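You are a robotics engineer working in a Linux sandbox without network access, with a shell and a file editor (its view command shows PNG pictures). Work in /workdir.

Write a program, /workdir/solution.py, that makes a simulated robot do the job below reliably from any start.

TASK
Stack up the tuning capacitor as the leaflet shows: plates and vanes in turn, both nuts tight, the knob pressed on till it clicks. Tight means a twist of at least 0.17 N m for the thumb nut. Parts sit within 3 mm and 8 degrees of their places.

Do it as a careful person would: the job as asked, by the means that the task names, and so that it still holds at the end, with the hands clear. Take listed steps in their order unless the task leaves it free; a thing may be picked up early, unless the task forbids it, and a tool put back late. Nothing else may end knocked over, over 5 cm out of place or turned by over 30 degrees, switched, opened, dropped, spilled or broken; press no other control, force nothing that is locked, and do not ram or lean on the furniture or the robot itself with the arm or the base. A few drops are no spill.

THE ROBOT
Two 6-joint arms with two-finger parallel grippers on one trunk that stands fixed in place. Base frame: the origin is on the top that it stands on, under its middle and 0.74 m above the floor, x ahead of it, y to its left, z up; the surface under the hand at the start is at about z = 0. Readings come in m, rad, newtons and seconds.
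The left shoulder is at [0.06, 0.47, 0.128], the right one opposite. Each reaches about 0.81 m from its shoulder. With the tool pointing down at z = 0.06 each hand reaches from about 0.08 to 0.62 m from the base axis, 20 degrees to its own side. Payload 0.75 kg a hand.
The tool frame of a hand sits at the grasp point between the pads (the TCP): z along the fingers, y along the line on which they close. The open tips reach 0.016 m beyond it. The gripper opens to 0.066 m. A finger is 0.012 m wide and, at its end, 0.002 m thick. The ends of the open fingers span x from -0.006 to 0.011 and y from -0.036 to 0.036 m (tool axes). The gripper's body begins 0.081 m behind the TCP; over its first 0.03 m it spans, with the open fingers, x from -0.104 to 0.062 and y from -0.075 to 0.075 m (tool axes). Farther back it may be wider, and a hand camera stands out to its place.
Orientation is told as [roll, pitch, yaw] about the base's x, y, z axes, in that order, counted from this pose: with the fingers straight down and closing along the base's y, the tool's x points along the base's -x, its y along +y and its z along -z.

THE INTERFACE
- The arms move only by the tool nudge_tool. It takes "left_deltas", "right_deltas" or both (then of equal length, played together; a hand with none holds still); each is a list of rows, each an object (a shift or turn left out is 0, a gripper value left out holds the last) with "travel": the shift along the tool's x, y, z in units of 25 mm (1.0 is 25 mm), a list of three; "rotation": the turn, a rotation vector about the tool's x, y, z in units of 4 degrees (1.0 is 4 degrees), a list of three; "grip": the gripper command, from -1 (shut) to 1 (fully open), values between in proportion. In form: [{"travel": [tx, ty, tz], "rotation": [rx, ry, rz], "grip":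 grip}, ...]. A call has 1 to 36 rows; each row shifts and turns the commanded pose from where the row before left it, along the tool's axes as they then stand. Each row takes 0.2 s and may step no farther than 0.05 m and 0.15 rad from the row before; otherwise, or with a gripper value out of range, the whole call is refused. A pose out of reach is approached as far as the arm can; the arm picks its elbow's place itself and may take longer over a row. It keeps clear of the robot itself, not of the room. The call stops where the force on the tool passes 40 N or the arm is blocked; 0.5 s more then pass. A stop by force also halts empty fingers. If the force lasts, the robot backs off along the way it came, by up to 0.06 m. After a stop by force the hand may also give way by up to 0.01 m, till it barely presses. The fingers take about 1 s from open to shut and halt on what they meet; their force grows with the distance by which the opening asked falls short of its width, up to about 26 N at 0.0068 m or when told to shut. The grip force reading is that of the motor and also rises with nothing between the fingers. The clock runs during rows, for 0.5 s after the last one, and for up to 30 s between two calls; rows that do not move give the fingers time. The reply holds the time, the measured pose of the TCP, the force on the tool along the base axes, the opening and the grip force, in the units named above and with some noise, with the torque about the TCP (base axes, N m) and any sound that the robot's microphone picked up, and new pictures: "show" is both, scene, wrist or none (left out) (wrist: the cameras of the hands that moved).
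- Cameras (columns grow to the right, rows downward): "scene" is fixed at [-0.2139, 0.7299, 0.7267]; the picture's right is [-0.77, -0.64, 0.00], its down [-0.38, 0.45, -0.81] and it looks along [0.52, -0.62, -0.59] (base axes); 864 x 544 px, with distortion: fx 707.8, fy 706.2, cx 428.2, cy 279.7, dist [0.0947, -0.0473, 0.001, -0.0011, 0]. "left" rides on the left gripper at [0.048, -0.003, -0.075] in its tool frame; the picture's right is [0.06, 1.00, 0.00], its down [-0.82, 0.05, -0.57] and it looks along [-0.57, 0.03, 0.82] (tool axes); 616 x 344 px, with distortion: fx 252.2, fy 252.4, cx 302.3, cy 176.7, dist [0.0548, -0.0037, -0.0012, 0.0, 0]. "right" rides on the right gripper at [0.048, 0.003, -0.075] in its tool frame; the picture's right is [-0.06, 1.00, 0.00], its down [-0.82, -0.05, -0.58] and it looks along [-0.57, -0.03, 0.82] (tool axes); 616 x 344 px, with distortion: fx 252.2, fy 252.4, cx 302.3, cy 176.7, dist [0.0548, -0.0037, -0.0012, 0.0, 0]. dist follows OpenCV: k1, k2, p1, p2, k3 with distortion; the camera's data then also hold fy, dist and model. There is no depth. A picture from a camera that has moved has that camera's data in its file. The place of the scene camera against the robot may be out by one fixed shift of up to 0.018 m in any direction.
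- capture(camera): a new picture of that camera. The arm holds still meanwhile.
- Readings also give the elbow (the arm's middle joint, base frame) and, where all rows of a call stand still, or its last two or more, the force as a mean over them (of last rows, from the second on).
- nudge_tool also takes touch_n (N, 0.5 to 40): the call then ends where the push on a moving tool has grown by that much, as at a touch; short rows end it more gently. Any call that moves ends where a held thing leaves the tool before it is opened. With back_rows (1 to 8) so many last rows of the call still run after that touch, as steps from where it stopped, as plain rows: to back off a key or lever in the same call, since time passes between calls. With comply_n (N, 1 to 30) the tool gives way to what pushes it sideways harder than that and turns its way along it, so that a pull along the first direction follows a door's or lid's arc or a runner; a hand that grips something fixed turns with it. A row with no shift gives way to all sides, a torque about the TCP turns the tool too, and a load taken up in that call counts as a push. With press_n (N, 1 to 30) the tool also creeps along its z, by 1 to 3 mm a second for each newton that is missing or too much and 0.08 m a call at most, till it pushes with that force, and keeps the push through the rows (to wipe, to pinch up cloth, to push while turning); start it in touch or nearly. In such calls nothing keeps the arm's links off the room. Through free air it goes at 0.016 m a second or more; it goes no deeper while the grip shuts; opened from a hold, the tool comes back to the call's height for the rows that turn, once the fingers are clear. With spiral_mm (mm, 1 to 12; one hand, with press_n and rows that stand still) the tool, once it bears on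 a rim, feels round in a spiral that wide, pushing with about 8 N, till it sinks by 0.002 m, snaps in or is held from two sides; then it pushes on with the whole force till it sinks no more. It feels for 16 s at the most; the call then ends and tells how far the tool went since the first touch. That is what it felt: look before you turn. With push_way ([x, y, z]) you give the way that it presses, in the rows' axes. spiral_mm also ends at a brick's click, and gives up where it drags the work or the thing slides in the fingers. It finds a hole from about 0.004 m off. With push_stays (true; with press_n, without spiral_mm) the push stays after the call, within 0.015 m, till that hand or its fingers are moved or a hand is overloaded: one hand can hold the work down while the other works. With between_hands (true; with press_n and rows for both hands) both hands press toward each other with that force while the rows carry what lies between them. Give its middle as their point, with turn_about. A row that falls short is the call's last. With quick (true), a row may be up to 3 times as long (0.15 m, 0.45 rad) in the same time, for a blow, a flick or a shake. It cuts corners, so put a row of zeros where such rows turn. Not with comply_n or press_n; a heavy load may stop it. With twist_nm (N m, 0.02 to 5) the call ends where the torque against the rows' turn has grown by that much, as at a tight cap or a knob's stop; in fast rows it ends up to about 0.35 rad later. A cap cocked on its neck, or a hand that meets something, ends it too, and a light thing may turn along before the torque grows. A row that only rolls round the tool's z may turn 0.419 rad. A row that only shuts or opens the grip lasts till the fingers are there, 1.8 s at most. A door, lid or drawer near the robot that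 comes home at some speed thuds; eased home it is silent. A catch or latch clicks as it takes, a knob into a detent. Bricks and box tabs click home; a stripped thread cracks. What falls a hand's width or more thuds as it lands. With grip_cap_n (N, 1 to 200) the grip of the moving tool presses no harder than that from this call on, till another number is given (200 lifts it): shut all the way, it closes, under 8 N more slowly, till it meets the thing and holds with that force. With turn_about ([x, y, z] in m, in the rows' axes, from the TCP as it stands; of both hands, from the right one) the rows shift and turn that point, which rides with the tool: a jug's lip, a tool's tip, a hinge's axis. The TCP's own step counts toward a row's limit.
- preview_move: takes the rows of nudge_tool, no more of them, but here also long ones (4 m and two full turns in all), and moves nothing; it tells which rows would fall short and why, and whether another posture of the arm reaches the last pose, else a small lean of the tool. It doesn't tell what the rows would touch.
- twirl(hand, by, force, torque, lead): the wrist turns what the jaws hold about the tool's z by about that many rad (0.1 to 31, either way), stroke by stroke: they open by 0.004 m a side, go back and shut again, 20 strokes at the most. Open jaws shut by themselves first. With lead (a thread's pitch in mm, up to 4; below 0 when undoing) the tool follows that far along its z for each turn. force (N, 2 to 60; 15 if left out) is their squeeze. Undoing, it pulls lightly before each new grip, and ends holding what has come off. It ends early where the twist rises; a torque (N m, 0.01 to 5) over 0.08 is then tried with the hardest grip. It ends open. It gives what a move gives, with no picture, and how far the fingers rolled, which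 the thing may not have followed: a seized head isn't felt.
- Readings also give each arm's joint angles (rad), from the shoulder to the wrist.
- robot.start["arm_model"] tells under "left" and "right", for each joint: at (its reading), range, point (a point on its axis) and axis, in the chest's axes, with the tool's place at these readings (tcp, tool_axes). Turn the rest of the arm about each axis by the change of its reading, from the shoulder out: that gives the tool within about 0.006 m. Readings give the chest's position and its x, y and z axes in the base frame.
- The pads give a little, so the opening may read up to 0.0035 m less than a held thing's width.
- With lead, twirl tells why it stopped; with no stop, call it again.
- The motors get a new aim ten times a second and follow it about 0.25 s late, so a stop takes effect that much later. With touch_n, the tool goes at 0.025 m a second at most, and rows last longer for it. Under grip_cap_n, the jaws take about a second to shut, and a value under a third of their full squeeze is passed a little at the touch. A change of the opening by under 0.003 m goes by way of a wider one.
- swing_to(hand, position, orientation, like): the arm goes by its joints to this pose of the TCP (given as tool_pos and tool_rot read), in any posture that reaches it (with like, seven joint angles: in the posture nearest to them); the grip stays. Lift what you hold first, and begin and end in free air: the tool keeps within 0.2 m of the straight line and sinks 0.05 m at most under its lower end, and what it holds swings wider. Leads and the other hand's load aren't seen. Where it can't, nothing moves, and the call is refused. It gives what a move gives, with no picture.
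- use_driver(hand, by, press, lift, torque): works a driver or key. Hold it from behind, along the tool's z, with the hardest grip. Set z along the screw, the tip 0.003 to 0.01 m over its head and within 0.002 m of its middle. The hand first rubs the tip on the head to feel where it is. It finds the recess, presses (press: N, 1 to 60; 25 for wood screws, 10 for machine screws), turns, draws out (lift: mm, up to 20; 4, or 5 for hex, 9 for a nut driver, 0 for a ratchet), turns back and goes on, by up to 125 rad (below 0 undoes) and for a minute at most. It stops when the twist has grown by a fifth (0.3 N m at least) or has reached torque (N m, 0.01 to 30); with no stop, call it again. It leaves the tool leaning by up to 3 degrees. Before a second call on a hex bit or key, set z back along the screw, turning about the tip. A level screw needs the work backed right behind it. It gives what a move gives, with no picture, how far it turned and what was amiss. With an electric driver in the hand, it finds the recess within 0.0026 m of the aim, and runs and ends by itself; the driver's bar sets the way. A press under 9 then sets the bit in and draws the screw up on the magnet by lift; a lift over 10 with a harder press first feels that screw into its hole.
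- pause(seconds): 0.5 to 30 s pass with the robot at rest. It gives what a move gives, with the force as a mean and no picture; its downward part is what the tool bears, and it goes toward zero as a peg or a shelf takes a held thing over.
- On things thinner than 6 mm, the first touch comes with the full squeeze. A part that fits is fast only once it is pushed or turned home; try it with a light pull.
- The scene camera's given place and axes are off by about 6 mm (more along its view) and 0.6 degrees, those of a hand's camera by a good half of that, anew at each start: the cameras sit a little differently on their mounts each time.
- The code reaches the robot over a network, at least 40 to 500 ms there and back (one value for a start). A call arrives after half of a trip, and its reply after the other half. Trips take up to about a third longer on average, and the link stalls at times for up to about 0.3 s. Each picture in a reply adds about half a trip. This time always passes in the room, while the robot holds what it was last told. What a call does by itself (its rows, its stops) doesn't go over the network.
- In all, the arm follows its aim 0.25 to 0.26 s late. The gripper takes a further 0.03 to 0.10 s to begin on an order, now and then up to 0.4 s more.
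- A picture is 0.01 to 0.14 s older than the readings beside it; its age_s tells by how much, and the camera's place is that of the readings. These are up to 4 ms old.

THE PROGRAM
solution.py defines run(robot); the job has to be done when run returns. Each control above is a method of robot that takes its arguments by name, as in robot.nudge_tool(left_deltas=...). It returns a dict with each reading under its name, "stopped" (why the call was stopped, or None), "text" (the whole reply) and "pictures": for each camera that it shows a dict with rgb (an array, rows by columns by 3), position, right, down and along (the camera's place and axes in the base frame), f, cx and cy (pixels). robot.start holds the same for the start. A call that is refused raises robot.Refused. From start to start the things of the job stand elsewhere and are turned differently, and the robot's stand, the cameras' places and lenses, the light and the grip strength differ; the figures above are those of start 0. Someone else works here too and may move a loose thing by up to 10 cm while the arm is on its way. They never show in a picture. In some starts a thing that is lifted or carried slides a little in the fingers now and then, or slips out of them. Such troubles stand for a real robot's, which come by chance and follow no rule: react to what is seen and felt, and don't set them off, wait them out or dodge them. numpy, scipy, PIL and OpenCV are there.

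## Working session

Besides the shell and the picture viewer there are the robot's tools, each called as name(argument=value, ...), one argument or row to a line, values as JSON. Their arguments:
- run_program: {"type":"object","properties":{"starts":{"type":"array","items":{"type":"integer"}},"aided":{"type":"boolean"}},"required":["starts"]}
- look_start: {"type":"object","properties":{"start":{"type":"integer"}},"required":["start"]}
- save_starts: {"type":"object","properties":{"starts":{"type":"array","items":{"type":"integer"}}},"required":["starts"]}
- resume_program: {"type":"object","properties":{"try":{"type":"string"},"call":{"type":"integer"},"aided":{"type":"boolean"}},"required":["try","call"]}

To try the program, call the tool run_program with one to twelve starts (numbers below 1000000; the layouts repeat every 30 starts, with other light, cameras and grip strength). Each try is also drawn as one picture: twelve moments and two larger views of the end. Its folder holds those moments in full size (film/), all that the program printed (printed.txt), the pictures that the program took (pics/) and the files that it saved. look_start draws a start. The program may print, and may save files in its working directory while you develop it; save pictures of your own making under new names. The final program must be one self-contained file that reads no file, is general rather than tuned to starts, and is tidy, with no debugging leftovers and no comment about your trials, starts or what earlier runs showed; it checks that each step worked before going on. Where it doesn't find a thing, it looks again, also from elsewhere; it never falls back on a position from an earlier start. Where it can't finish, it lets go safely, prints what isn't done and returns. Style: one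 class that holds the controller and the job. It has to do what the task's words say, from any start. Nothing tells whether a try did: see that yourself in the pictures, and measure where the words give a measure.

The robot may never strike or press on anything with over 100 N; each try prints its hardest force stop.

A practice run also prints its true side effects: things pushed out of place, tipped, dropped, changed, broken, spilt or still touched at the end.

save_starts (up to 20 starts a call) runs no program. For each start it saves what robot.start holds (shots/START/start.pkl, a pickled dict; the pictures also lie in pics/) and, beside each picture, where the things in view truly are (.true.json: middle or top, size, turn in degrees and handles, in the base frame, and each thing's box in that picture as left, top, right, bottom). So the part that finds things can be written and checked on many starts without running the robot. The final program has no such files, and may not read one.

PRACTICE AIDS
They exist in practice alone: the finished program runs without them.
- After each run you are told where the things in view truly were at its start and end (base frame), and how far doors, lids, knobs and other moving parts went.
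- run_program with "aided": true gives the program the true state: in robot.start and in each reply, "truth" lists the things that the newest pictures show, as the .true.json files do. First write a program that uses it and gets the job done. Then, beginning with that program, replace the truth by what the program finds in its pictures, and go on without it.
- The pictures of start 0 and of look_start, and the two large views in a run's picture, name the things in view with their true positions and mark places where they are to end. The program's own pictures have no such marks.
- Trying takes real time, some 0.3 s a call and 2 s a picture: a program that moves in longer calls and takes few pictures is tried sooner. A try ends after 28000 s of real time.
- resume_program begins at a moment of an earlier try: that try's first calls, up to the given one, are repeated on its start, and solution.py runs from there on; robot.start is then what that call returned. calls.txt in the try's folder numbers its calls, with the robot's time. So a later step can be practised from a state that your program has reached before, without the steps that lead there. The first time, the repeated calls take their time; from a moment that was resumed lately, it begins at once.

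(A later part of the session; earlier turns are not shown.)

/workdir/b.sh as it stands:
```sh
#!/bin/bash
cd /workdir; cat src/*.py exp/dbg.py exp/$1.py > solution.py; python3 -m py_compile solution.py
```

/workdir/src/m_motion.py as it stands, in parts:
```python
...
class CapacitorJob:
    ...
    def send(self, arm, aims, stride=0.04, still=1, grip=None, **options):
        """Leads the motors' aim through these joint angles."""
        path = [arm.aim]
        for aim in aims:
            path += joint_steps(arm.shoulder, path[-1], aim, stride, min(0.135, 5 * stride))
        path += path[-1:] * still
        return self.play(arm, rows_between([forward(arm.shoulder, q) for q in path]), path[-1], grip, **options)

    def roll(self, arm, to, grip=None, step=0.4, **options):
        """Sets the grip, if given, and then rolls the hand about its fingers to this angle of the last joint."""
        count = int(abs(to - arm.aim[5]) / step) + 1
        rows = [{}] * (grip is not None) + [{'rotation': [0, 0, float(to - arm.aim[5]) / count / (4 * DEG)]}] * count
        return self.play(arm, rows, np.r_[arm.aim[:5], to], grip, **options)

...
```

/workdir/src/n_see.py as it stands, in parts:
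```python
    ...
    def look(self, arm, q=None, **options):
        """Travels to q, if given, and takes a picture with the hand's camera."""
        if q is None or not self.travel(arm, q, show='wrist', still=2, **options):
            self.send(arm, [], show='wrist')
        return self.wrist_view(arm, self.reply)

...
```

```bash
cd /workdir && cat src/e_parts.py src/d_arm.py
```

```text
# ---------------------------------------------------------------- the parts, their grips and their seats

TIP = 17.3 * MM
POST_TOP, SHAFT_TOP, SQUARE_TOP, DECK, PITCH = 91.8 * MM, 102 * MM, 71 * MM, 22.8 * MM, 12 * MM


def grip_at(x, y, heading, width, tips, touch, cost=0.0, on_part=False):
    """A grip from above (mm): the tool's x along heading, the tips at one height and the contact at another."""
    return Record(T=pose(rot_z(heading + np.pi) @ DOWN, (x * MM, y * MM, tips * MM + TIP)), width=width * MM,
                  contact=TIP - (touch - tips) * MM, cost=cost, on_part=on_part)


def kind_of(name, shape, colour, grips, holes=((0, 0),), **traits):
    """A kind of part: how it looks, how it is gripped, where its holes are and how it wants handling."""
    points = shape.edges[:, :3] * MM
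    middle = (points.min(0) + points.max(0)) / 2
    usual = dict(round=False, least_score=0.45, most_lean=13 * DEG, aim_within=0.002, press=0.001,
                 plunge=0.017, started=0.004)
    return Record(name=name, shape=shape, colour=colour, points=points, middle=middle, grips=grips,
                  radius=np.linalg.norm(points - middle, axis=1).max(),
                  holes=np.array([(x, y, 0) for x, y in holes]) * MM, **{**usual, **traits})


def round_kind(name, shape, colour, width, tips, touch, **traits):
    grips = [grip_at(0, 0, a, width, tips, touch) for a in np.arange(16) * np.pi / 8]
    return kind_of(name, shape, colour, grips, round=True, aim_within=0.0012, **traits)


def strip_grips(y, width, touch, places):
    """Grips across a plate; those from which the camera sees both holes cost least."""
    return [grip_at(side * x, y, heading, width, 0, touch, 0.3 * rank + 0.8 * (side * np.cos(heading) < 0))
            for rank, x in enumerate(places) for side in (-1, 1) for heading in (0, np.pi)]


POSTS = ((-POST_X, 0), (POST_X, 0))
PITCHES = np.array([0, -8, 8, -18, 18, -30, 30, -45, 45, -62, 62]) * DEG
WHITE, STEEL = ((0.2, 1.2), (0.12, 0.3), (-0.24, -0.04)), ((-0.45, 1.2), (0.13, 0.29), (-0.28, -0.06))
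BRASS, BLACK = ((-0.5, 1.2), (0.15, 0.62), (0.22, 1.4)), ((-2.2, -0.45), (0.1, 0.36), (-0.24, 0.0))
RED, MIRRORING = ((-1.3, 0.3), (0.6, 1.6), (-0.25, 0.25)), ((-0.65, 1.2), (0.14, 0.28), (-0.28, 0.01))
BASE = kind_of('base', base_shape(), WHITE, [])
BOSS_GRIPS = [grip_at(side * POST_X, 0, a, 16, 5.5, 9, 2.5, True) for side in (-1, 1) for a in np.arange(8) * np.pi / 4]
BLADE_GRIPS = [grip_at(14 * np.cos(a), 14 * np.sin(a), a + side * np.pi / 2, 51.9, 3.5, 9.3, abs(a) / 2)
               for a in np.arange(-60, 61, 15) * DEG for side in (-1, 1)]
PLATE = kind_of('plate', plate_shape(), STEEL, strip_grips(-0.45, 44.3, 3.7, (36, 27, 45)) + BOSS_GRIPS, POSTS,
                shallowest=0.0028, press=0.003)
END_PLATE = kind_of('end plate', end_plate_shape(), WHITE, strip_grips(-13, 54, 4, (26, 36, 14, 45)), POSTS, shallowest=0.005)
VANE = kind_of('vane', vane_shape(), BRASS, BLADE_GRIPS, shallowest=0.008)
COLLAR = round_kind('collar', round_shape(9, 10, 3.3), RED, 18, 1.5, 6, shallowest=0.007)
NUT = round_kind('thumb nut', nut_shape(), MIRRORING, 24.8, 3, 8, shallowest=0.009, most_lean=5 * DEG, plunge=0.014, started=0.003)
KNOB = round_kind('knob', round_shape(18.7, 20, 0), BLACK, 37.4, 6, 13, shallowest=0.014, most_lean=6 * DEG, started=0.002)


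def new_part(kind, T, score=0.0, spread=None):
    return Record(kind=kind, T=T, score=score, spread=spread, view=None, tried=[], failures=0)


def lowest_point(part):
    return apply(part.T, part.kind.points)[:, 2].min() - (0.003 if part.kind is NUT else 0.0032 if part.kind is PLATE else 0)


def fingertips(width):
    return np.array([(x, side * width / 2, TIP) for x in (-0.0025, 0.008) for side in (-1, 1)])


def assembly_steps():
    """What goes on, in the leaflet's order: the kind, its seat in the base's frame, and the top of its pins."""
    posts, shaft = (0, POST_Y * MM), (0, SHAFT_Y * MM)
    steps = []
    for level in range(4):
        steps.append(Record(kind=PLATE, seat=shift(*posts, DECK + level * PITCH), mouth=POST_TOP))
        steps.append(Record(kind=VANE, seat=shift(*shaft, DECK + level * PITCH), mouth=SHAFT_TOP))
    top = DECK + 4 * PITCH
    steps.append(Record(kind=END_PLATE, seat=shift(*posts, top), mouth=POST_TOP))
    steps.append(Record(kind=COLLAR, seat=shift(*shaft, top + 8 * MM), mouth=SHAFT_TOP))
    for side in (-1, 1):
        steps.append(Record(kind=NUT, seat=shift(side * POST_X * MM, POST_Y * MM, top + 8 * MM), mouth=POST_TOP))
    steps.append(Record(kind=KNOB, seat=shift(*shaft, top + 18 * MM), mouth=SHAFT_TOP))
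    return steps


def stacked_shape(steps):
    """The base, hidden in part by what has been put on it."""
    def grown(inside, x, y):
        return lambda u, v: inside(u - x, v - y) + 0.6

    shape = base_shape()
    for step in steps:
        x, y, z = step.seat[:3, 3] / MM
        shape.slabs += [(z0 + z, z1 + z, grown(inside, x, y)) for z0, z1, inside in step.kind.shape.slabs]
        shape.rods += [(u + x, v + y, r + 0.6, z0 + z, z1 + z, 0) for u, v, r, z0, z1, _ in step.kind.shape.rods]
    return shape


def pin_points():
    """Points along the axes of the posts and the shaft, in the base's frame."""
    pins = ((-POST_X, POST_Y, POST_TOP), (POST_X, POST_Y, POST_TOP), (0, SHAFT_Y, SHAFT_TOP))
    return np.vstack([np.linspace((x * MM, y * MM, DECK), (x * MM, y * MM, top - 2 * MM), 16) for x, y, top in pins])


PINS = pin_points()


# ---------------------------------------------------------------- the robot's own bulk

def hand_gap(T, width, points):
    """How near the fingers and the body of a hand at T come to these points."""
    x, y, z = (apply(inv(T), points) / MM).T
    y = np.abs(y) - width / 2 / MM
    levels = (-81, -52, -38, 17.3)
    finger = np.maximum.reduce([np.interp(z, levels, (-22, -28, -22.5, -2.5)) - x,
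                                x - np.interp(z, levels, (22, 26, 29, 8)),
                                y - np.interp(z, levels, (29, 29, 27, 2)), -y, z - 17.3])
    rail = np.maximum.reduce([np.abs(x) - 26, np.abs(y + width / 2 / MM) - 75, z + 78])
    camera = np.sqrt((x - 50) ** 2 + (y + width / 2 / MM) ** 2 + (z + 80) ** 2) - 14
    return np.minimum.reduce([finger, rail, camera]).min() * MM


def hand_spheres(width):
    """Centres and radii in the tool frame; the first eight are the fingers."""
    w = width / 2 / MM
    fingers = [(x, side * (w + y), z, r) for side in (-1, 1)
               for x, y, z, r in ((3, 1, 12, 7), (3, 7, -12, 16), (-9, 14, -48, 21), (11, 14, -43, 20))]
    body = [(0, -52, -94, 30), (0, 0, -94, 30), (0, 52, -94, 30), (50, 0, -80, 14), (-83, 0, -122, 32),
            (0, 0, -135, 34), (0, 0, -170, 36), (0, 0, -200, 38)]
    return np.array(fingers + body) * MM


def link_spheres(arm, q):
    """Centres and radii of the forearm, the elbow and the upper arm's corner, in the base frame."""
    q = q + arm.errors[:6]
    upper = rot_z(q[0]) @ rot_y(q[1])
    elbow, along = arm.shoulder + upper @ UPPER_ARM, (upper @ rot_y(q[2]))[:, 2]
    return np.array([(*(elbow + s * along), 0.04) for s in (0, 0.08, 0.16, 0.24)]
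                    + [(*(arm.shoulder + 0.3 * upper[:, 2]), 0.05)])


def outside(*depths):
    """Distance from a body, given the distances beyond each of its bounding faces."""
    depths = np.array(depths)
    return np.linalg.norm(np.maximum(depths, 0), axis=0) + np.minimum(depths.max(0), 0)


def beyond_column(points, centre, radius, height):
    return outside(np.hypot(*(points[:, :2] - centre[:2]).T) - radius, points[:, 2] - height)


def beyond_rod(points, a, b, radius):
    share = np.clip((points - a) @ (b - a) / ((b - a) @ (b - a)), 0, 1)
    return np.linalg.norm(points - a - share[:, None] * (b - a), axis=1) - radius


LEAFLET_HALF, LEAFLET_DEPTH, LEAFLET_HEIGHT = 0.21, 0.0965, 0.265


def beyond_leaflet(points, T):
    depth, side, z = np.abs(apply(inv(T), points)).T
    face = (depth * LEAFLET_HEIGHT + (z - LEAFLET_HEIGHT) * LEAFLET_DEPTH) / np.hypot(LEAFLET_HEIGHT, LEAFLET_DEPTH)
    return outside(side - LEAFLET_HALF, face, z - LEAFLET_HEIGHT)


def beyond_base(points, T):
    local = apply(inv(T), points)
    x, y, z = local.T
    return np.minimum.reduce([outside(np.abs(x) - 0.079, np.abs(y) - 0.061, z - DECK),
                              outside(np.abs(x) - 0.061, np.abs(y + 0.007) - 0.046, z - 0.093),
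                              beyond_column(local, (0, SHAFT_Y * MM), 0.019, 0.112)])


def overlap(a, b):
    """Whether two parts would lie in the same place."""
    apart = norm((apply(a.T, a.kind.middle) - apply(b.T, b.kind.middle))[:2])
    return apart < max(np.ptp(part.kind.points[:, :2], axis=0).min() for part in (a, b)) / 2 + 0.004


# ---------------------------------------------------------------- kinematics

UPPER_ARM, FOREARM, HAND = np.array([0.05955, 0.0, 0.3]), 0.3, 0.19975
LOWEST = np.array([-2.9, -0.75, 0.5, -2.0, 0.3, -2.93])
HIGHEST = np.array([2.9, 1.2, 2.95, 2.0, 2.15, 2.93])
DROOP = np.array([13.3, 2.7, 2.6, 16.0, 12.0, 0.0]) * 1e-3
LAG = np.array([4.7, 10.5, 7.5, 1.6, 2.2, 6.7]) * 1e-3


def forward(shoulder, q):
    upper = rot_z(q[0]) @ rot_y(q[1])
    fore = upper @ rot_y(q[2])
    tool = fore @ rot_z(q[3]) @ rot_y(q[4]) @ rot_z(q[5])
    return pose(tool, shoulder + upper @ UPPER_ARM + fore[:, 2] * FOREARM + tool[:, 2] * HAND)


def inverse(shoulder, T):
    """The joint angles, elbow up, that put the tool at T; None if it is out of reach."""
    wrist = T[:3, 3] - HAND * T[:3, 2] - shoulder
    length, bend = norm(UPPER_ARM), np.arctan2(UPPER_ARM[0], UPPER_ARM[2])
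    cosine = (wrist @ wrist - length ** 2 - FOREARM ** 2) / (2 * length * FOREARM)
    if abs(cosine) > 1:
        return None
    elbow = np.arccos(cosine)
    waist = np.arctan2(wrist[1], wrist[0])
    lift = (np.arctan2(np.hypot(wrist[0], wrist[1]), wrist[2])
            - np.arctan2(FOREARM * np.sin(elbow), length + FOREARM * cosine) - bend)
    w = (rot_z(waist) @ rot_y(lift + elbow + bend)).T @ T[:3, :3]
    return np.array([waist, lift, elbow + bend, np.arctan2(w[1, 2], w[0, 2]),
                     np.arccos(np.clip(w[2, 2], -1, 1)), np.arctan2(w[2, 1], -w[2, 0])])


def weight_torques(q):
    """What the arm's own weight loads each joint with, roughly, in N m."""
    upper = rot_y(q[1])
    fore = upper @ rot_y(q[2])
    hand = fore @ rot_z(q[3]) @ rot_y(q[4])
    elbow, tip = upper @ UPPER_ARM, 0.08 * hand[:, 2]
    beyond = 0.5 * 0.15 * fore[0, 2] + 0.3 * fore[0, 2] + tip[0]
    lever = np.array([-tip[1], tip[0], 0])
    return 9.81 * np.array([0, 1.98 * elbow[0] + beyond, beyond, lever @ fore[:, 2], lever @ hand[:, 1], 0])


def force_torques(q, force):
    """What each joint has to exert for the tool to push with this force."""
    here = forward(np.zeros(3), q)[:3, 3]
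    return np.array([forward(np.zeros(3), q + step)[:3, 3] - here for step in np.eye(6) * 1e-4]) @ force / 1e-4


def stand(errors):
    return pose(turn((errors[18], errors[19], 0)), (0, 0, errors[20]))


def true_tool(arm, q, errors=None):
    """Where the tool truly is at the readings q; errors: joint offsets, sag, the camera's seat, the trunk's stand."""
    errors = arm.errors if errors is None else errors
    return stand(errors) @ forward(arm.shoulder, q + errors[:6] + errors[6:12] * weight_torques(q))


def camera_seat(arm, errors=None):
    errors = arm.errors if errors is None else errors
    return twist(errors[12:18]) @ arm.seat


def readings_for(arm, T):
    """The joint readings at which the tool truly is at T; None if it cannot get there."""
    true = inverse(arm.shoulder, inv(stand(arm.errors)) @ T)
    if true is None:
        return None
    q = true - arm.errors[:6]
    q = q - arm.errors[6:12] * weight_torques(q)
    return q if np.all(q > LOWEST) and np.all(q < HIGHEST) else None


def read_pose(reply, hand):
    return pose(Rotation.from_euler('xyz', reply[hand + '_tool_rot']).as_matrix() @ DOWN, reply[hand + '_tool_pos'])


def rows_between(poses):
    """The rows of nudge_tool that lead through these poses."""
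    steps = [twist_of(inv(a) @ b) for a, b in zip(poses, poses[1:])]
    return [{'travel': (step[:3] / 0.025).tolist(), 'rotation': (step[3:] / (4 * DEG)).tolist()} for step in steps]


def joint_steps(shoulder, a, b, stride, sweep):
    """Joint angles evenly spaced from a to b, so that the tool steps at most stride (m) and sweep (rad)."""
    probes = [forward(shoulder, q) for q in np.linspace(a, b, 9)]
    steps = np.array([twist_of(inv(one) @ other) for one, other in zip(probes, probes[1:])])
    need = 8 * max(np.linalg.norm(steps[:, :3], axis=1).max() / stride, np.linalg.norm(steps[:, 3:], axis=1).max() / sweep)
    return list(np.linspace(a, b, int(np.ceil(need + 1e-9)) + 1)[1:])
```

```bash
cd /workdir && python3 - <<'E'
import re
def sub(f,a,b):
    s=open(f).read(); assert a in s,(f,a); open(f,'w').write(s.replace(a,b))
sub('src/n_see.py',"""            self.send(arm, [], show='wrist')
        return self.wrist_view""","""            self.send(arm, [], still=1 + 2 * bool(options), show='wrist', **options)
        return self.wrist_view""")
sub('src/m_motion.py',"rows = [{}] * (grip is not None)","rows = [{'travel': [0, 0, 0]}] * (grip is not None)")
E
./b.sh full; cat src/f_calib.py src/a_geom.py | head -220
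```

```text
# ---------------------------------------------------------------- calibration

ERROR_SPREAD = np.r_[[0.03] * 6, 1e-4, 0.002, 0.002, 0.008, 0.008, 1e-4, [0.003] * 3, [0.004] * 3]
STAND_SPREAD = np.array([0.004, 0.012, 0.002])
FLAT_SPREAD = np.array([0.1, 0.1, 0.0003, 0.001, 0.001, 0.5])


def covariance(fit, slack):
    """The uncertainty of a fit in the body's axes, widened by slack for what the edges do not tell."""
    return np.linalg.inv(fit.information / 2 + np.diag([1e3] * 3 + [4] * 3)) + np.diag(np.square(slack))


def adjust(arms, sightings, marks):
    """Finds the arms' errors and the poses of the marks that best explain the sightings of marks and fingers."""
    def unpack(x):
        return ({arm.hand: np.r_[e, x[36:39]] for arm, e in zip(arms, x[:36].reshape(2, 18))},
                [flat(*T[:2, 3], yaw_of(T)) @ twist(d) for T, d in zip(marks, x[39:].reshape(-1, 6))])

    def misfit(x):
        errors, placed = unpack(x)
        seats = {arm.hand: camera_seat(arm, errors[arm.hand]) for arm in arms}
        out = [x / spread]
        for s in sightings:
            seen = seats[s.arm.hand] @ s.T
            if s.mark is not None:
                seen = inv(placed[s.mark]) @ true_tool(s.arm, s.q, errors[s.arm.hand]) @ seen
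            r = s.weight @ twist_of(seen)
            out.append(r / (1 + r @ r / 30) ** 0.25)
        return np.concatenate(out)

    spread = np.r_[ERROR_SPREAD, ERROR_SPREAD, STAND_SPREAD, np.tile(FLAT_SPREAD, len(marks))]
    start = np.r_[arms[0].errors[:18], arms[1].errors, np.zeros(6 * len(marks))]
    errors, placed = unpack(least_squares(misfit, start, x_scale=np.minimum(spread, 0.01), ftol=1e-4, max_nfev=25).x)
    for arm in arms:
        arm.errors = errors[arm.hand]
    return placed


def sighting_of(view, fit, mark, slack):
    weight = np.linalg.cholesky(np.linalg.inv(covariance(fit, slack))).T
    return Record(arm=view.arm, q=view.q, T=fit.T, mark=mark, weight=weight)


def next_viewpoint(options, taken):
    """Of these viewpoints, a steep one in a posture unlike the readings that were taken before."""
    def novelty(q):
        return min((norm((q - before) * (3, 2, 2, 2, 2, 0.8)) for before in taken), default=-0.2 * abs(q[5]))

    return max(options, key=lambda option: novelty(option.q) - option.lean - 1.5 * option.way[2])


def mask_fingers(view, seat, width):
    corners = np.array([(7.95, 0, 17.5), (-2.24, 0, 17.05), (-21.26, 5.22, -35), (-27, 7, -50), (-30, 90, -60),
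                        (18.6, 90, -31.5), (18.6, 50, -31.5), (18.0, 23, -31), (16.09, 20.02, -25)]) * MM
    hidden = np.zeros_like(view.clear)
    for side in (-1, 1):
        pixels = project(view, apply(inv(seat), (corners + (0, width / 2, 0)) * (1, side, 1)))
        cv2.fillPoly(hidden, [np.rint(pixels).astype(np.int32)], 1)
    view.clear[cv2.dilate(hidden, np.ones((7, 7), np.uint8)) > 0] = 0
    view.responses = None


def best_fit(view, shape, guesses, span, sigma, covers=(), keep=5):
    """The best of the fits that start from the most promising of these guesses (camera frame)."""
    fits = [fit_shape(view, shape, T, sigma, (5, 4, 3, 2, 2, 1.5), covers)
            for T in search(view, shape, guesses, span, keep, covers)]
    return max(fits, key=lambda fit: fit.score * min(fit.count, 40), default=None)


def plainer(plain, free):
    """A round thing's lean is hard to see: the fit with the lean as expected wins unless it is clearly worse."""
    return plain if free is None or plain is not None and plain.score > free.score - 0.09 else free


def placed_fit(view, kind, fit):
    """A fit in the base frame, with its uncertainty in the base's axes; small things are unsure in depth."""
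    T = view.T @ fit.T
    both = np.kron(np.eye(2), T[:3, :3])
    depth = np.r_[T[:3, 3] - view.T[:3, 3], 0, 0, 0] * 0.00015 / kind.radius
    spread = both @ covariance(fit, [0.0004] * 3 + [0.004] * 3) @ both.T + np.outer(depth, depth)
    return Record(T=T, spread=spread, score=fit.score)


def fuse(kind, a, b):
    """The pose that agrees best with two fits of the same part; the later one, b, if they disagree."""
    rot = align(a.T[:3, 2], b.T[:3, 2]) if kind.round else b.T[:3, :3] @ a.T[:3, :3].T
    step = np.r_[b.T[:3, 3] - a.T[:3, 3], turn_of(rot)]
    weighed = np.linalg.solve(a.spread + b.spread, step)
    if step @ weighed > 60:
        return b
    step = a.spread @ weighed
    return Record(T=pose(turn(step[3:]) @ a.T[:3, :3], a.T[:3, 3] + step[:3]), score=max(a.score, b.score),
                  spread=a.spread @ np.linalg.solve(a.spread + b.spread, b.spread))
"""Stacks up the tuning capacitor: plates and vanes in turn, end plate, collar, two thumb nuts, knob."""
import itertools
from types import SimpleNamespace as Record

import cv2
import numpy as np
from scipy.optimize import least_squares
from scipy.spatial.transform import Rotation

MM = 1e-3
DEG = np.pi / 180
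UP = np.array([0.0, 0.0, 1.0])
DOWN = np.diag([-1.0, 1.0, -1.0])
Unfinished, Dropped = RuntimeError, InterruptedError


# ---------------------------------------------------------------- poses (4 x 4 matrices)

def pose(rot=None, pos=(0, 0, 0)):
    out = np.eye(4)
    out[:3, 3] = pos
    if rot is not None:
        out[:3, :3] = rot
    return out


def shift(x=0.0, y=0.0, z=0.0):
    return pose(None, (x, y, z))


def inv(T):
    return pose(T[:3, :3].T, -T[:3, :3].T @ T[:3, 3])


def apply(T, points):
    return np.asarray(points, float) @ T[:3, :3].T + T[:3, 3]


def turn(vector):
    return cv2.Rodrigues(np.asarray(vector, float))[0]


def turn_of(rot):
    return Rotation.from_matrix(rot[:3, :3]).as_rotvec()


def rot_y(angle):
    c, s = np.cos(angle), np.sin(angle)
    return np.array([[c, 0, s], [0, 1, 0], [-s, 0, c]])


def rot_z(angle):
    c, s = np.cos(angle), np.sin(angle)
    return np.array([[c, -s, 0], [s, c, 0], [0, 0, 1]])


def twist(v):
    return pose(turn(v[3:]), v[:3])


def twist_of(T):
    return np.r_[T[:3, 3], turn_of(T)]


def flat(x, y, yaw, z=0.0):
    return pose(rot_z(yaw), (x, y, z))


def yaw_of(T):
    return np.arctan2(T[1, 0] - T[0, 1], T[0, 0] + T[1, 1])


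def tilt_of(T):
    return np.arccos(np.clip(T[2, 2], -1, 1))


def wrap(angle):
    return (angle + np.pi) % (2 * np.pi) - np.pi


def norm(v):
    return float(np.linalg.norm(v))


def unit(v):
    return np.asarray(v, float) / max(norm(v), 1e-12)


def align(a, b):
    """The smallest rotation that takes direction a to direction b."""
    axis = np.cross(a, b)
    return turn(unit(axis) * np.arctan2(norm(axis), np.dot(a, b)))


def between(a, b, share):
    return a @ twist(share * twist_of(inv(a) @ b))


def likeness(a, b):
    """Near 1 for two poses of a hand that would take hold in the same way, near 0 for unlike ones."""
    step = twist_of(inv(a) @ b)
    return np.exp(-(norm(step[:3]) / 0.015) ** 2 - (norm(step[3:]) / 0.45) ** 2)


def turned_about(T, point, rot):
    """The pose T, turned by rot (in its own axes) about a point of its own."""
    return T @ pose(rot, point - rot @ point)
```

run_program(
  starts=[22,27,0,18],
  aided=true,
)

```text
start 22: the program ran to its end; ended at 2540 s after 1020 calls; force stops 0; side effects: none; picture: runs/023_start22/film.png
truly, at the start (base frame, m): capacitor base middle [0.29, -0.031, 0.051], turned -93.0 degrees; notched plate middle [0.399, 0.255, 0.019], turned -11.0 degrees; notched plate middle [0.226, 0.109, 0.019], turned -11.0 degrees; notched plate middle [0.161, -0.014, 0.006], turned -104.0 degrees; notched plate middle [0.369, 0.349, 0.017], turned 161.0 degrees; ceramic end plate middle [0.133, 0.327, 0.009], turned 86.0 degrees; brass vane middle [0.223, -0.273, 0.015], turned -135.0 degrees; brass vane middle [0.391, -0.442, 0.01], turned -97.0 degrees; brass vane middle [0.122, -0.346, 0.006], turned 11.0 degrees; brass vane middle [0.367, -0.29, 0.015], turned 66.0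 degrees; red collar middle [0.364, -0.145, 0.005], turned 129.0 degrees; thumb nut middle [0.153, -0.157, 0.007], turned 153.0 degrees; thumb nut middle [0.433, -0.117, 0.007], turned -110.0 degrees; fluted black knob middle [0.293, -0.183, 0.017], turned -82.0 degrees; vane board middle [0.32, -0.31, 0.005], turned -90.0 degrees; plate board middle [0.3, 0.227, 0.008], turned -86.0 degrees
truly, at the end (base frame, m): capacitor base middle [0.299, -0.011, 0.051], turned -96.0 degrees; notched plate middle [0.312, -0.012, 0.041], turned -96.0 degrees; notched plate middle [0.312, -0.013, 0.053], turned -96.0 degrees; notched plate middle [0.312, -0.012, 0.029], turned -96.0 degrees; notched plate middle [0.312, -0.012, 0.065], turned -96.0 degrees; ceramic end plate middle [0.3, -0.011, 0.075], turned -96.0 degrees; brass vane middle [0.285, -0.024, 0.029], turned -95.0 degrees; brass vane middle [0.285, -0.024, 0.053], turned -96.0 degrees; brass vane middle [0.285, -0.024, 0.065], turned -96.0 degrees; brass vane middle [0.285, -0.024, 0.041], turned -96.0 degrees; red collar middle [0.286, -0.01, 0.084], turned 132.0 degrees; thumb nut middle [0.317, 0.035, 0.085], turned 36.0 degrees; thumb nut middle [0.162, 0.081, 0.007], turned -116.0 degrees; fluted black knob middle [0.293, -0.183, 0.017], turned -83.0 degrees; yellow test lead middle [0.32, 0.42, 0.003]; blue test lead middle [0.319, -0.51, 0.003]
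Not done: the thumb nut could not be put on; still to go on: thumb nut, thumb nut, knob

start 27: the program ran to its end; ended at 1294 s after 501 calls; force stops 5, the hardest at 63 N; side effects: none; picture: runs/023_start27/film.png
truly, at the start (base frame, m): capacitor base middle [0.222, -0.074, 0.051], turned 1.0 degrees; notched plate middle [0.176, 0.344, 0.013], turned -169.0 degrees; notched plate middle [0.45, 0.353, 0.009], turned -16.0 degrees; notched plate middle [0.314, 0.108, 0.019], turned 84.0 degrees; notched plate middle [0.126, 0.107, 0.006], turned 127.0 degrees; ceramic end plate middle [0.418, 0.245, 0.019], turned -165.0 degrees; brass vane middle [0.37, -0.151, 0.006], turned -60.0 degrees; brass vane middle [0.403, -0.256, 0.015], turned 172.0 degrees; brass vane middle [0.413, 0.017, 0.006], turned 15.0 degrees; brass vane middle [0.306, -0.372, 0.015], turned -83.0 degrees; red collar middle [0.115, -0.304, 0.005], turned -100.0 degrees; thumb nut middle [0.118, -0.36, 0.007], turned -128.0 degrees; thumb nut middle [0.554, -0.313, 0.007], turned 92.0 degrees; fluted black knob middle [0.229, -0.445, 0.019], turned 5.0 degrees; vane board middle [0.31, -0.322, 0.005], turned -83.0 degrees; yellow test lead middle [0.319, 0.42, 0.003]
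truly, at the end (base frame, m): capacitor base middle [0.224, -0.03, 0.051], turned 1.0 degrees; notched plate middle [0.223, -0.017, 0.064], turned 1.0 degrees; notched plate middle [0.224, -0.017, 0.053], turned 1.0 degrees; notched plate middle [0.224, -0.017, 0.041], turned 1.0 degrees; notched plate middle [0.224, -0.017, 0.029], turned 0.0 degrees; ceramic end plate middle [0.223, -0.03, 0.074], turned 1.0 degrees; brass vane middle [0.238, -0.043, 0.029], turned 1.0 degrees; brass vane middle [0.238, -0.043, 0.053], turned 1.0 degrees; brass vane middle [0.238, -0.043, 0.065], turned 1.0 degrees; thumb nut middle [0.272, -0.016, 0.085], turned 90.0 degrees; thumb nut middle [0.176, -0.017, 0.085], turned 43.0 degrees; fluted black knob middle [0.224, -0.042, 0.1], turned 64.0 degrees; yellow test lead middle [0.32, 0.423, 0.003]; blue test lead middle [0.32, -0.51, 0.003]; vane board middle [0.31, -0.322, 0.005], turned -83.0 degrees; blue plug middle [0.196, -0.482, 0.007], turned -90.0 degrees
The capacitor is stacked, both nuts are tight and the knob has clicked.

start 0: the program ran to its end; ended at 1341 s after 489 calls; force stops 0; side effects: none; picture: runs/023_start0/film.png
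truly, at the start (base frame, m): capacitor base middle [0.325, -0.012, 0.051], turned 169.0 degrees; notched plate middle [0.164, 0.331, 0.015], turned -177.0 degrees; notched plate middle [0.304, 0.381, 0.009], turned -151.0 degrees; notched plate middle [0.16, 0.121, 0.01], turned -74.0 degrees; notched plate middle [0.474, 0.326, 0.015], turned -173.0 degrees; ceramic end plate middle [0.232, 0.259, 0.02], turned 175.0 degrees; brass vane middle [0.421, -0.133, 0.006], turned -94.0 degrees; brass vane middle [0.575, -0.365, 0.006], turned 97.0 degrees; brass vane middle [0.288, -0.194, 0.015], turned 48.0 degrees; brass vane middle [0.322, -0.294, 0.015], turned -175.0 degrees; red collar middle [0.211, -0.395, 0.014], turned -127.0 degrees; thumb nut middle [0.122, -0.287, 0.007], turned -174.0 degrees; thumb nut middle [0.131, -0.352, 0.007], turned 58.0 degrees; fluted black knob middle [0.17, -0.074, 0.01], turned 18.0 degrees; yellow test lead middle [0.32, 0.42, 0.003]; red test lead middle [0.319, 0.53, 0.003]
truly, at the end (base frame, m): capacitor base middle [0.314, -0.007, 0.051], turned 168.0 degrees; notched plate middle [0.311, -0.02, 0.065], turned 168.0 degrees; notched plate middle [0.311, -0.02, 0.029], turned 168.0 degrees; notched plate middle [0.311, -0.02, 0.053], turned 167.0 degrees; notched plate middle [0.31, -0.02, 0.041], turned 168.0 degrees; ceramic end plate middle [0.313, -0.008, 0.074], turned 167.0 degrees; brass vane middle [0.302, 0.008, 0.041], turned 168.0 degrees; brass vane middle [0.302, 0.008, 0.065], turned 167.0 degrees; brass vane middle [0.302, 0.008, 0.053], turned 168.0 degrees; brass vane middle [0.302, 0.008, 0.029], turned 168.0 degrees; red collar middle [0.316, 0.005, 0.083], turned -62.0 degrees; thumb nut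 middle [0.358, -0.031, 0.085], turned -15.0 degrees; thumb nut middle [0.264, -0.01, 0.085], turned 11.0 degrees; fluted black knob middle [0.316, 0.005, 0.1], turned 6.0 degrees; yellow test lead middle [0.32, 0.42, 0.003]; blue test lead middle [0.319, -0.51, 0.003]
The capacitor is stacked, both nuts are tight and the knob has clicked.

start 18: the program ran to its end; ended at 761 s after 217 calls; force stops 0; side effects: none; picture: runs/023_start18/film.png
truly, at the start (base frame, m): capacitor base middle [0.417, -0.019, 0.051], turned -32.0 degrees; notched plate middle [0.2, 0.352, 0.015], turned 141.0 degrees; notched plate middle [0.203, 0.08, 0.01], turned -74.0 degrees; notched plate middle [0.167, -0.115, 0.006], turned 145.0 degrees; notched plate middle [0.453, 0.348, 0.018], turned 89.0 degrees; ceramic end plate middle [0.377, 0.15, 0.02], turned -177.0 degrees; brass vane middle [0.3, -0.187, 0.014], turned 169.0 degrees; brass vane middle [0.171, -0.32, 0.006], turned -179.0 degrees; brass vane middle [0.177, -0.222, 0.006], turned 117.0 degrees; brass vane middle [0.377, -0.279, 0.015], turned 7.0 degrees; red collar middle [0.482, -0.183, 0.01], turned 96.0 degrees; thumb nut middle [0.448, -0.437, 0.011], turned 58.0 degrees; thumb nut middle [0.274, 0.04, 0.007], turned -13.0 degrees; fluted black knob middle [0.387, -0.397, 0.019], turned 126.0 degrees; plate board middle [0.342, 0.222, 0.008], turned -88.0 degrees; vane board middle [0.37, -0.31, 0.005], turned -90.0 degrees
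truly, at the end (base frame, m): capacitor base middle [0.329, -0.027, 0.051], turned -31.0 degrees; notched plate middle [0.157, 0.404, 0.006], turned 145.0 degrees; notched plate middle [0.336, -0.015, 0.053], turned -31.0 degrees; notched plate middle [0.336, -0.015, 0.029], turned -31.0 degrees; notched plate middle [0.336, -0.015, 0.041], turned -31.0 degrees; ceramic end plate middle [0.377, 0.15, 0.02], turned -177.0 degrees; brass vane middle [0.3, -0.186, 0.014], turned 169.0 degrees; brass vane middle [0.335, -0.044, 0.041], turned -31.0 degrees; brass vane middle [0.335, -0.045, 0.053], turned -31.0 degrees; brass vane middle [0.335, -0.044, 0.029], turned -31.0 degrees; red collar middle [0.482, -0.183, 0.01], turned 96.0 degrees; thumb nut middle [0.448, -0.437, 0.011], turned 58.0 degrees; thumb nut middle [0.113, 0.12, 0.007], turned -44.0 degrees; fluted black knob middle [0.387, -0.397, 0.019], turned 126.0 degrees; yellow plug middle [0.246, 0.447, 0.007], turned -90.0 degrees; yellow plug middle [0.246, 0.392, 0.007], turned -90.0 degrees
Not done: the plate could not be put on; still to go on: plate, vane, end plate, collar, thumb nut, thumb nut, knob
```

```bash
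cd /workdir && grep -v " locate \| below \| load \| base \(left\|right\)\| fingers " runs/023_start27/trace.txt | cut -c1-210 | head -230
```

```text
15 40s map 0.72 -0.68 0.63 [0.5900 -0.0200 0.0000 0.0000 0.0000 -0.0200]
15 40s found base 0.91 [0.2303 -0.0563 -0.0094 0.0272 -0.0286 0.0456]
20 74s calibrated right [0.0 -0.0 -0.1 -0.2 2.6 2.1] [3.5 4.3 -5.8] [0.2140 -0.0727 -0.0000 0.0001 -0.0001 0.0113]
28 122s calibrated left [1.0 -1.1 0.5 -3.6 0.6 -2.1] [2.7 3.5 -4.3] [0.2183 -0.0766 -0.0001 0.0001 -0.0002 0.0074]
28 122s map 0.68 -0.69 0.60 [0.5780 -0.0500 0.0000 0.0000 0.0000 0.0200]
28 122s found end plate 18 ((0.88 [0.4142 0.2416 0.0166]))
28 122s found plate 13 ((0.94 [0.1723 0.3417 0.0160]) (0.93 [0.4466 0.3499 0.0100]) (0.92 [0.1212 0.1039 0.0072]) (0.87 [0.3117 0.1018 0.0211]))
28 122s found vane 12 ((0.96 [0.3664 -0.1556 0.0067]) (0.94 [0.4106 0.0125 0.0024]) (0.94 [0.3957 -0.2588 0.0124]) (0.88 [0.2980 -0.3784 0.0087]))
28 122s found knob 31 ((0.68 [0.2147 -0.4511 0.0061]))
28 122s found thumb nut 40 ((0.87 [0.5479 -0.3182 0.0033]) (0.76 [0.1084 -0.3614 0.0043]))
28 122s found collar 17 ((0.83 [0.1065 -0.3051 0.0026]))
28 122s shift 2.39 0.23 [0.0017 0.0466 0.0000] ()
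28 122s pull right 0.12 0.0123 [-0.0 1.0 0.0]
33 166s    [0.3 8.0 6.0] [3.8 11.7 -0.0] [7.2 10.6 -21.5 0.8 2.0 13.1] (-3.40 -17.20 -1.40) 0.0077
34 166s    [-0.2 9.1 6.0] [4.2 23.6 0.1] [7.0 11.8 -23.2 0.5 4.1 6.9] (-1.40 -12.60 -9.20) 0.0077
35 167s    [-0.8 10.1 6.0] [3.7 38.2 0.0] [1.5 8.8 -18.9 3.2 8.8 -1.7] (-0.40 -13.90 -9.30) 0.0077
36 168s    [-1.2 10.7 6.0] [3.7 44.2 0.1] [0.9 5.9 -13.7 1.1 5.7 2.5] (0.30 -11.80 -9.00) 0.0077
44 203s calibrated right [-0.6 -0.4 0.0 -0.2 2.5 1.9] [3.6 4.2 -5.9] [0.2209 -0.0313 -0.0000 -0.0003 -0.0001 0.0015]
50 242s calibrated left [1.0 -1.2 0.5 -3.6 0.6 -2.1] [2.8 3.5 -4.4] [0.2208 -0.0322 -0.0000 -0.0000 -0.0000 0.0037]
50 242s shift 0.0000 -1.20 None False
50 242s ===== 0 plate 0
50 242s grasp left 1 0.76 2.12 12.45
50 242s grasp left 1 0.41 1.03 6.77
50 242s grasp right 1 0.0200 0.62 0.64
50 242s grasp right 1 0.29 0.79 11.18
50 242s grasp right 1 0.0200 0.62 0.64
52 256s grasp right 1 0.0200 0.25 0.79
55 262s settle 1 [0.2 -0.2 1.8]
56 264s at grasp [-0.1329 -0.1013 0.0023] [0.1 -0.5 -0.9 -0.2 -1.4 5.7] (0.0000 -0.20 7.40)
57 265s shut 0.0440 0.0443
61 277s settle 1 [-0.1691 -0.8357 -0.0530 -0.1703 -0.8013 0.1561]
61 277s over [-0.0 -0.4 5.9 -0.0 -0.4 6.5]
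62 279s plunged [0.3 -0.5 -10.0 0.3 -0.9 -10.9] 0.0114 (0.80 1.00 1.20)
63 282s lowered -0.0020 [1.0 -0.4 1.3 1.0 -0.5 1.4] (-0.60 -1.00 9.90)
66 288s SEAT plate 0.74 249 [0.5 0.1 0.9 -4.3 11.6 -0.9] -0.36 (0.74 0.74 0.71 0.54 0.53 0.37 0.34 0.31 0.32 0.29 0.23 0.25 0.23 0.22 0.17 0.11 0.0800 0.0900 0.11 0.0800 0.0700 0.0600 0.0600 0.0600 0.0500)
66 288s TRUTH ((notched [224.0 -16.0 29.0] 1.00 0))
66 288s ===== 1 vane 0
66 288s grasp right 6 0.16 0.37 0.92
66 288s grasp left 7 0.19 0.92 2.17
66 288s grasp right 6 0.15 0.65 0.69
66 288s grasp right 6 0.16 0.49 0.98
66 288s grasp right 6 0.16 0.37 0.92
67 292s grasp right 4 0.29 0.43 1.16
70 297s settle 1 [0.8 1.0 -0.9]
71 299s at grasp [-0.0171 -0.0553 0.7318] [-0.4 1.5 2.0 1.6 -2.9 -1.5] (0.60 0.50 2.40)
72 300s shut 0.0506 0.0519
76 310s settle 1 [-0.1 -0.6 -1.6]
76 310s over [0.1 -0.3 4.5]
77 312s plunged [-1.4 -1.0 -11.7] 0.0022 (0.70 1.40 1.70)
78 314s lowered 0.0372 [0.1 0.2 36.3] (0.40 1.10 1.90)
79 316s lowered -0.0020 [0.0654 0.2002 0.7909] (-0.30 0.30 11.50)
82 321s SEAT vane 0.84 162 [0.3 -0.1 -0.5 -2.6 13.2 7.1] 0.0578 (0.84 0.84 0.82 0.51 0.50 0.46 0.36 0.31 0.22 0.23 0.20 0.13 0.14 0.16 0.15 0.15 0.16 0.14 0.14 0.13 0.10 0.10 0.12 0.12 0.0700 0.10 0.10 0.13 0.1
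82 321s TRUTH ((notched [224.0 -16.0 29.0] 0.0000 0) (brass v [239.0 -42.0 29.0] 1.00 0))
82 321s ===== 2 plate 0
82 321s grasp left 1 0.76 1.88 12.45
82 321s grasp left 1 0.41 0.78 6.77
82 321s grasp right 1 0.29 0.59 11.18
82 321s grasp right 1 0.29 0.59 11.18
83 325s grasp right 1 0.35 0.55 13.49
86 331s settle 1 [0.0 -0.2 1.1]
87 333s at grasp [0.0362 -0.1553 -0.2142] [1.0 -0.1 -0.6 -3.6 2.2 1.8] (-1.10 -4.60 7.50)
88 334s shut 0.0441 0.0443
92 345s settle 1 [0.1 -0.7 -1.7 0.1 -0.6 -1.9]
92 345s over [0.3 -0.3 4.2 0.3 -0.1 4.4]
93 347s plunged [0.4 0.1 -10.6 0.4 -0.4 -11.6] 0.0102 (1.80 2.90 2.00)
94 350s lowered -0.0020 [0.9679 0.0605 0.7420 0.9679 0.0332 0.7302] (-1.00 -0.20 10.70)
97 356s SEAT plate 0.76 249 [0.2 0.2 0.7 3.2 11.3 4.6] -0.28 (0.76 0.76 0.75 0.49 0.33 0.27 0.26 0.21 0.18 0.11 0.14 0.14 0.10 0.12 0.13 0.11 0.10 0.0900 0.0800 0.0800 0.0800)
97 356s TRUTH ((brass v [239.0 -42.0 29.0] 1.00 0) (notched [224.0 -16.0 41.0] 1.00 0))
97 356s ===== 3 vane 0
97 356s grasp left 7 0.19 0.92 2.17
97 356s grasp right 8 0.0200 0.54 0.69
97 356s grasp right 8 0.0300 0.42 0.98
97 356s grasp right 8 0.0300 0.42 0.98
98 361s grasp right 8 0.0500 0.20 1.79
102 368s settle 2 [-0.4414 0.0600 -0.7965]
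103 369s at grasp [-0.0 -0.0 1.5] [-0.5 1.7 0.2 -0.7 -3.1 -1.3] (0.60 0.50 2.60)
104 371s shut 0.0510 0.0519
108 381s settle 1 [0.7 0.0 -2.1]
108 381s over [0.9 0.3 3.8]
109 383s plunged [-1.3 -1.0 -14.2] 0.0015 (0.70 -1.50 0.0000)
110 385s lowered 0.0252 [-0.5 0.2 23.4] (0.30 2.40 1.40)
111 387s lowered -0.0020 [-0.2 1.0 1.0] (-0.70 -1.30 13.00)
114 392s SEAT vane 0.77 142 [-0.2 0.5 0.3 -6.9 17.9 -3.1] 0.0560 (0.77 0.77 0.74 0.45 0.42 0.36 0.37 0.25 0.24 0.21 0.15 0.11 0.11 0.10 0.0800 0.10 0.10 0.12 0.13 0.11 0.14 0.13 0.12 0.18 0.14 0.11 0.0900 0.11 
114 392s TRUTH ((notched [224.0 -16.0 41.0] 0.0000 0) (brass v [238.0 -41.0 41.0] 0.0000 0))
114 392s ===== 4 plate 0
114 392s grasp left 1 0.76 1.88 12.45
114 392s grasp left 1 0.41 0.78 6.77
114 392s grasp left 1 0.41 0.78 6.77
116 399s grasp left 1 0.65 0.96 14.31
119 404s settle 1 [-0.8 -1.3 0.3]
120 406s at grasp [0.0478 -0.2397 -0.0978] [0.5 0.7 -4.7 -2.5 -2.6 -1.7] (-5.30 3.30 17.90)
121 408s shut 0.0269 0.0443
123 412s ===== 4 plate 1
123 412s grasp left 1 0.76 1.69 12.45
123 412s grasp left 2 0.68 1.83 13.50
123 412s grasp left 1 0.76 1.69 12.45
124 418s grasp left 1 0.73 1.39 11.93
127 423s settle 1 [-0.4662 0.1476 -0.1867]
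128 425s at grasp [0.0317 -0.0351 0.2757] [-0.2 0.8 -0.1 3.5 1.5 0.2] (-2.00 2.20 13.30)
129 426s shut 0.0312 0.0443
131 430s ===== 4 plate 2
131 430s grasp left 0 1.52 2.43 11.82
131 430s grasp left 2 0.68 2.20 13.50
131 430s grasp left 2 0.68 2.20 13.50
133 442s grasp left 2 0.74 1.26 18.70
136 447s settle 1 [0.1 -1.2 0.5]
137 449s at grasp [-0.1042 -0.1021 -0.2327] [0.1 -0.2 -5.0 2.7 -0.0 2.2] (-4.10 3.60 16.20)
138 450s shut 0.0279 0.0443
140 454s ===== 4 plate 3
140 454s grasp left 0 1.52 2.37 11.82
140 454s grasp left 0 1.69 2.23 18.31
140 454s grasp left 0 1.52 2.37 11.82
141 461s grasp left 0 1.64 2.96 16.97
144 466s settle 1 [-1.4 -0.1 -1.8]
145 468s STOPPED stopped in row 6 (left hand): the force on the tool passed its limit at 58 N (the readings are from after the stop); the commanded pose is now the measured one
145 468s at grasp [0.0813 -0.3127 -0.4139] [0.3 0.4 -6.1 -3.9 2.1 -3.1] (-1.20 1.50 6.00)
146 470s shut 0.0003 0.0443
148 474s ===== 4 plate 4
148 474s grasp left 1 2.49 4.87 16.34
148 474s grasp left 3 1.62 1.99 18.31
148 474s grasp left 3 1.62 1.99 18.31
150 480s grasp left 1 1.30 1.51 7.28
153 486s settle 1 [-1.2 -0.0 -1.0]
154 487s at grasp [-0.1419 0.1683 0.8333] [0.7 0.7 -2.4 -0.0 0.0 2.4] (-3.80 2.70 11.40)
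155 489s shut 0.0296 0.0443
157 493s ===== 4 plate 5
157 493s grasp left 1 2.49 4.86 16.34
157 493s grasp left 3 1.52 1.72 15.61
157 493s grasp left 3 1.52 1.72 15.61
158 497s grasp left 3 0.81 1.02 0.28
159 500s grasp left 3 0.80 0.96 0.12
162 505s settle 1 [-0.9420 0.4474 0.5279]
163 507s at grasp [0.0713 0.0703 -0.2127] [-0.3 1.0 -1.2 -3.2 3.4 6.1] (-3.00 0.80 10.70)
164 508s shut 0.0438 0.0443
169 521s settle 2 [-0.0029 -0.2754 0.8511 -0.0051 -0.0257 0.8848]
169 521s over [0.1 -0.7 6.5 0.1 -0.4 6.9]
170 524s plunged [0.2 -0.2 -9.1 0.2 -0.0 -9.5] 0.0002 (-0.60 0.20 0.70)
171 526s lowered -0.0020 [0.4773 -0.4066 0.3389 0.4773 -0.4014 0.4459] (0.0000 0.30 6.80)
174 531s SEAT plate 0.82 130 [0.2 -0.3 0.6 -3.2 6.4 -4.3] -0.17 (0.82 0.82 0.82 0.47 0.39 0.31 0.22 0.16 0.14 0.0900 0.12 0.13 0.0900 0.0600 0.10 0.0600 0.0500)
174 531s TRUTH ((brass v [238.0 -41.0 41.0] 1.00 0) (notched [224.0 -17.0 53.0] 0.0000 0))
174 531s ===== 5 vane 0
174 531s grasp left 17 0.58 0.83 2.17
174 531s grasp right 8 0.0200 0.71 0.69
174 531s grasp right 8 0.0200 0.71 0.69
176 540s grasp right 8 0.0200 0.32 0.91
180 547s settle 2 [-0.0235 -0.1582 -0.8647]
181 549s at grasp [0.0481 -0.0713 -0.0194] [0.7 0.1 1.8 1.9 2.7 0.3] (0.90 0.70 1.10)
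182 550s shut 0.0508 0.0519
187 566s settle 2 [-0.4194 0.6811 0.2027]
187 566s over [-0.2 1.0 6.2]
188 568s plunged [-1.1 -0.6 -11.7] 0.0032 (0.80 0.0000 0.50)
189 570s lowered 0.0132 [0.0 -0.4 9.4] (-0.30 2.00 1.20)
190 571s lowered -0.0020 [0.0279 0.4278 0.2369] (-0.80 -2.00 13.10)
193 576s SEAT vane 0.81 147 [-0.2 0.4 0.7 -24.7 18.0 -1.4] 0.0533 (0.81 0.81 0.81 0.44 0.45 0.45 0.42 0.20 0.20 0.18 0.11 0.12 0.12 0.0900 0.0900 0.10 0.12 0.10 0.13 0.17 0.20 0.17 0.15 0.15 0.28 0.17 0.16 0.15
193 576s TRUTH ((notched [224.0 -16.0 53.0] 0.0000 0) (brass v [238.0 -41.0 53.0] 1.00 0))
193 576s ===== 6 plate 0
193 576s grasp left 1 2.49 5.01 16.34
195 588s grasp left 9 2.11 2.76 16.17
198 594s settle 1 [-1.4 0.5 -2.5]
199 596s STOPPED stopped in row 6 (left hand): the force on the tool passed its limit at 57 N (the readings are from after the stop); the commanded pose is now the measured one
199 596s at grasp [-0.2073 -0.0655 0.1855] [0.1 -2.0 -5.4 -6.7 -6.8 -30.2] (-1.40 0.20 5.00)
200 598s shut 0.0145 0.0443
202 602s ===== 6 plate 1
202 602s grasp left 8 3.83 4.70 15.86
204 610s grasp left 5 1.09 3.74 1.02
205 617s grasp left 5 1.04 4.22 0.51
208 623s settle 1 [-0.3 0.5 -2.1]
209 625s STOPPED stopped in row 6 (left hand): the force on the tool passed its limit at 46 N (the readings are from after the stop); the commanded pose is now the measured one
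209 625s at grasp [-0.1174 -0.0872 -0.0276] [0.6 -0.8 -9.9 -0.1 1.1 5.6] (0.20 -0.30 0.60)
210 626s shut 0.0001 0.0443
212 631s ===== 6 plate 2
212 631s grasp left 9 2.64 5.14 0.45
214 633s grasp left 0 1.88 5.12 0.50
215 640s grasp left 0 1.88 4.26 0.49
218 646s settle 1 [-1.2 0.5 -1.8]
219 648s STOPPED stopped in row 6 (left hand): the force on the tool passed its limit at 63 N (the readings are from after the stop); the commanded pose is now the measured one
219 648s at grasp [0.1303 0.0226 -0.0417] [0.6 0.8 -9.4 -0.0 3.3 8.7] (0.20 2.20 2.90)
220 650s shut 0.0000 0.0443
222 654s ===== 6 plate 3
222 654s grasp left 9 2.60 5.53 0.45
224 661s grasp left 9 2.61 5.10 0.48
227 667s settle 1 [-0.4 0.2 -1.4]
228 669s at grasp [-0.0349 -0.0025 -0.0049] [3.6 0.3 -1.4 0.3 6.3 2.9] (-3.40 5.30 20.50)
229 670s shut 0.0443 0.0443
234 684s settle 2 [0.2249 0.0263 0.6245 0.2262 -0.2669 0.7078]
234 684s over [0.4 -0.4 6.6 0.4 -0.7 7.0]
235 687s plunged [1.0 0.8 -10.5 1.0 0.4 -10.8] 0.0038 (-1.10 -0.60 2.20)
236 689s lowered -0.0020 [0.5 -0.2 1.7 0.5 -0.6 1.8] (-0.70 -1.00 9.60)
239 694s SEAT plate 0.76 251 [0.6 -0.6 -0.2 -7.7 8.3 -3.4] -0.19 (0.76 0.76 0.37 0.29 0.23 0.12 0.11 0.10 0.0900 0.0900 0.0700 0.0600 0.0800)
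239 694s TRUTH ((brass v [238.0 -41.0 53.0] 1.00 0) (notched [224.0 -17.0 65.0] 0.0000 0))
239 694s ===== 7 vane 0
239 694s grasp left 9 0.0600 0.46 2.17
240 698s grasp left 9 0.0100 0.37 0.31
243 703s settle 1 [-0.0110 0.5964 0.5466]
244 705s at grasp [-0.0092 -0.2327 0.0318] [0.6 1.6 1.7 -3.6 -0.1 1.2] (0.30 -1.60 1.30)
245 707s shut 0.0508 0.0519
250 717s settle 2 [0.6541 0.5820 -0.5162]
250 717s over [0.8 0.4 5.5]
251 719s plunged [1.1 1.3 -11.6] 0.0042 (-1.00 4.10 -1.90)
252 722s lowered -0.0020 [0.4 0.4 2.4] (0.20 -1.70 10.90)
255 726s SEAT vane 0.83 149 [-0.2 0.2 0.8 12.9 19.0 2.4] 0.0579 (0.83 0.83 0.83 0.48 0.33 0.24 0.17 0.15 0.15 0.13 0.11 0.14 0.12 0.12 0.12 0.10 0.41 0.28 0.25 0.13 0.66 0.32 0.30 0.17 0.67 0.34 0.21 0.20 0.64 
255 726s TRUTH ((notched [224.0 -16.0 65.0] 0.0000 0) (brass v [238.0 -41.0 65.0] 1.00 1))
255 726s ===== 8 end plate 0
255 726s grasp left 2 0.0900 0.67 3.48
256 730s grasp left 2 0.14 0.45 5.23
259 736s settle 1 [-0.0124 0.9152 -0.6331]
260 737s at grasp [0.1470 -0.1172 -0.0121] [-0.3 0.3 1.4 -5.6 2.2 9.1] (0.10 -0.60 1.90)
261 739s shut 0.0537 0.0540
267 756s settle 3 [-0.3 0.8 -2.1 -0.3 0.9 -2.5]
267 756s over [-0.1 0.5 3.5 -0.1 0.5 3.5]
268 758s plunged [-0.6 0.6 -8.9 -0.6 0.6 -11.2] 0.0162 (-1.10 -2.70 2.20)
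269 760s lowered -0.0020 [0.0705 0.9178 0.7631 0.0694 0.4851 0.6521] (-0.30 -1.10 8.30)
272 764s SEAT end plate 0.79 170 [-0.5 0.5 0.5 -9.4 3.1 -6.8] 0.0182 (0.76 0.79 0.51 0.47 0.35 0.32 0.32 0.35 0.32)
272 764s TRUTH ((brass v [238.0 -42.0 65.0] -1.00 0) (ceramic [224.0 -28.0 75.0] 0.0000 1))
272 764s ===== 9 collar 0
272 764s grasp right 13 0.0100 0.36 0.45
274 772s grasp right 13 0.0300 0.16 1.28
278 780s settle 2 [0.5 -0.9 -2.3]
279 781s at grasp [0.1 -0.4 2.3] [0.0 -0.1 -2.5 1.0 0.6 -3.0] (-2.00 -9.60 35.00)
280 782s STOPPED stopped in row 1 (right hand): the force on the tool passed its limit at 51 N (the readings are from after the stop); the commanded pose is now the measured one
280 782s shut 0.0292 0.0180
282 786s ===== 9 collar 1
282 786s grasp right 11 0.16 0.65 0.76
284 789s grasp right 10 0.0200 0.16 0.64
285 791s grasp right 10 0.0200 0.12 0.70
289 798s settle 2 [-0.0888 -0.3295 -0.6487]
290 800s at grasp [-0.0097 -0.2749 0.3553] [0.2 0.4 -1.8 -2.2 3.7 -4.8] (-1.60 -5.00 21.70)
291 801s shut 0.0170 0.0180
295 811s settle 1 [0.1486 -0.1935 0.2059]
295 811s over [0.3 -0.0 6.2]
```

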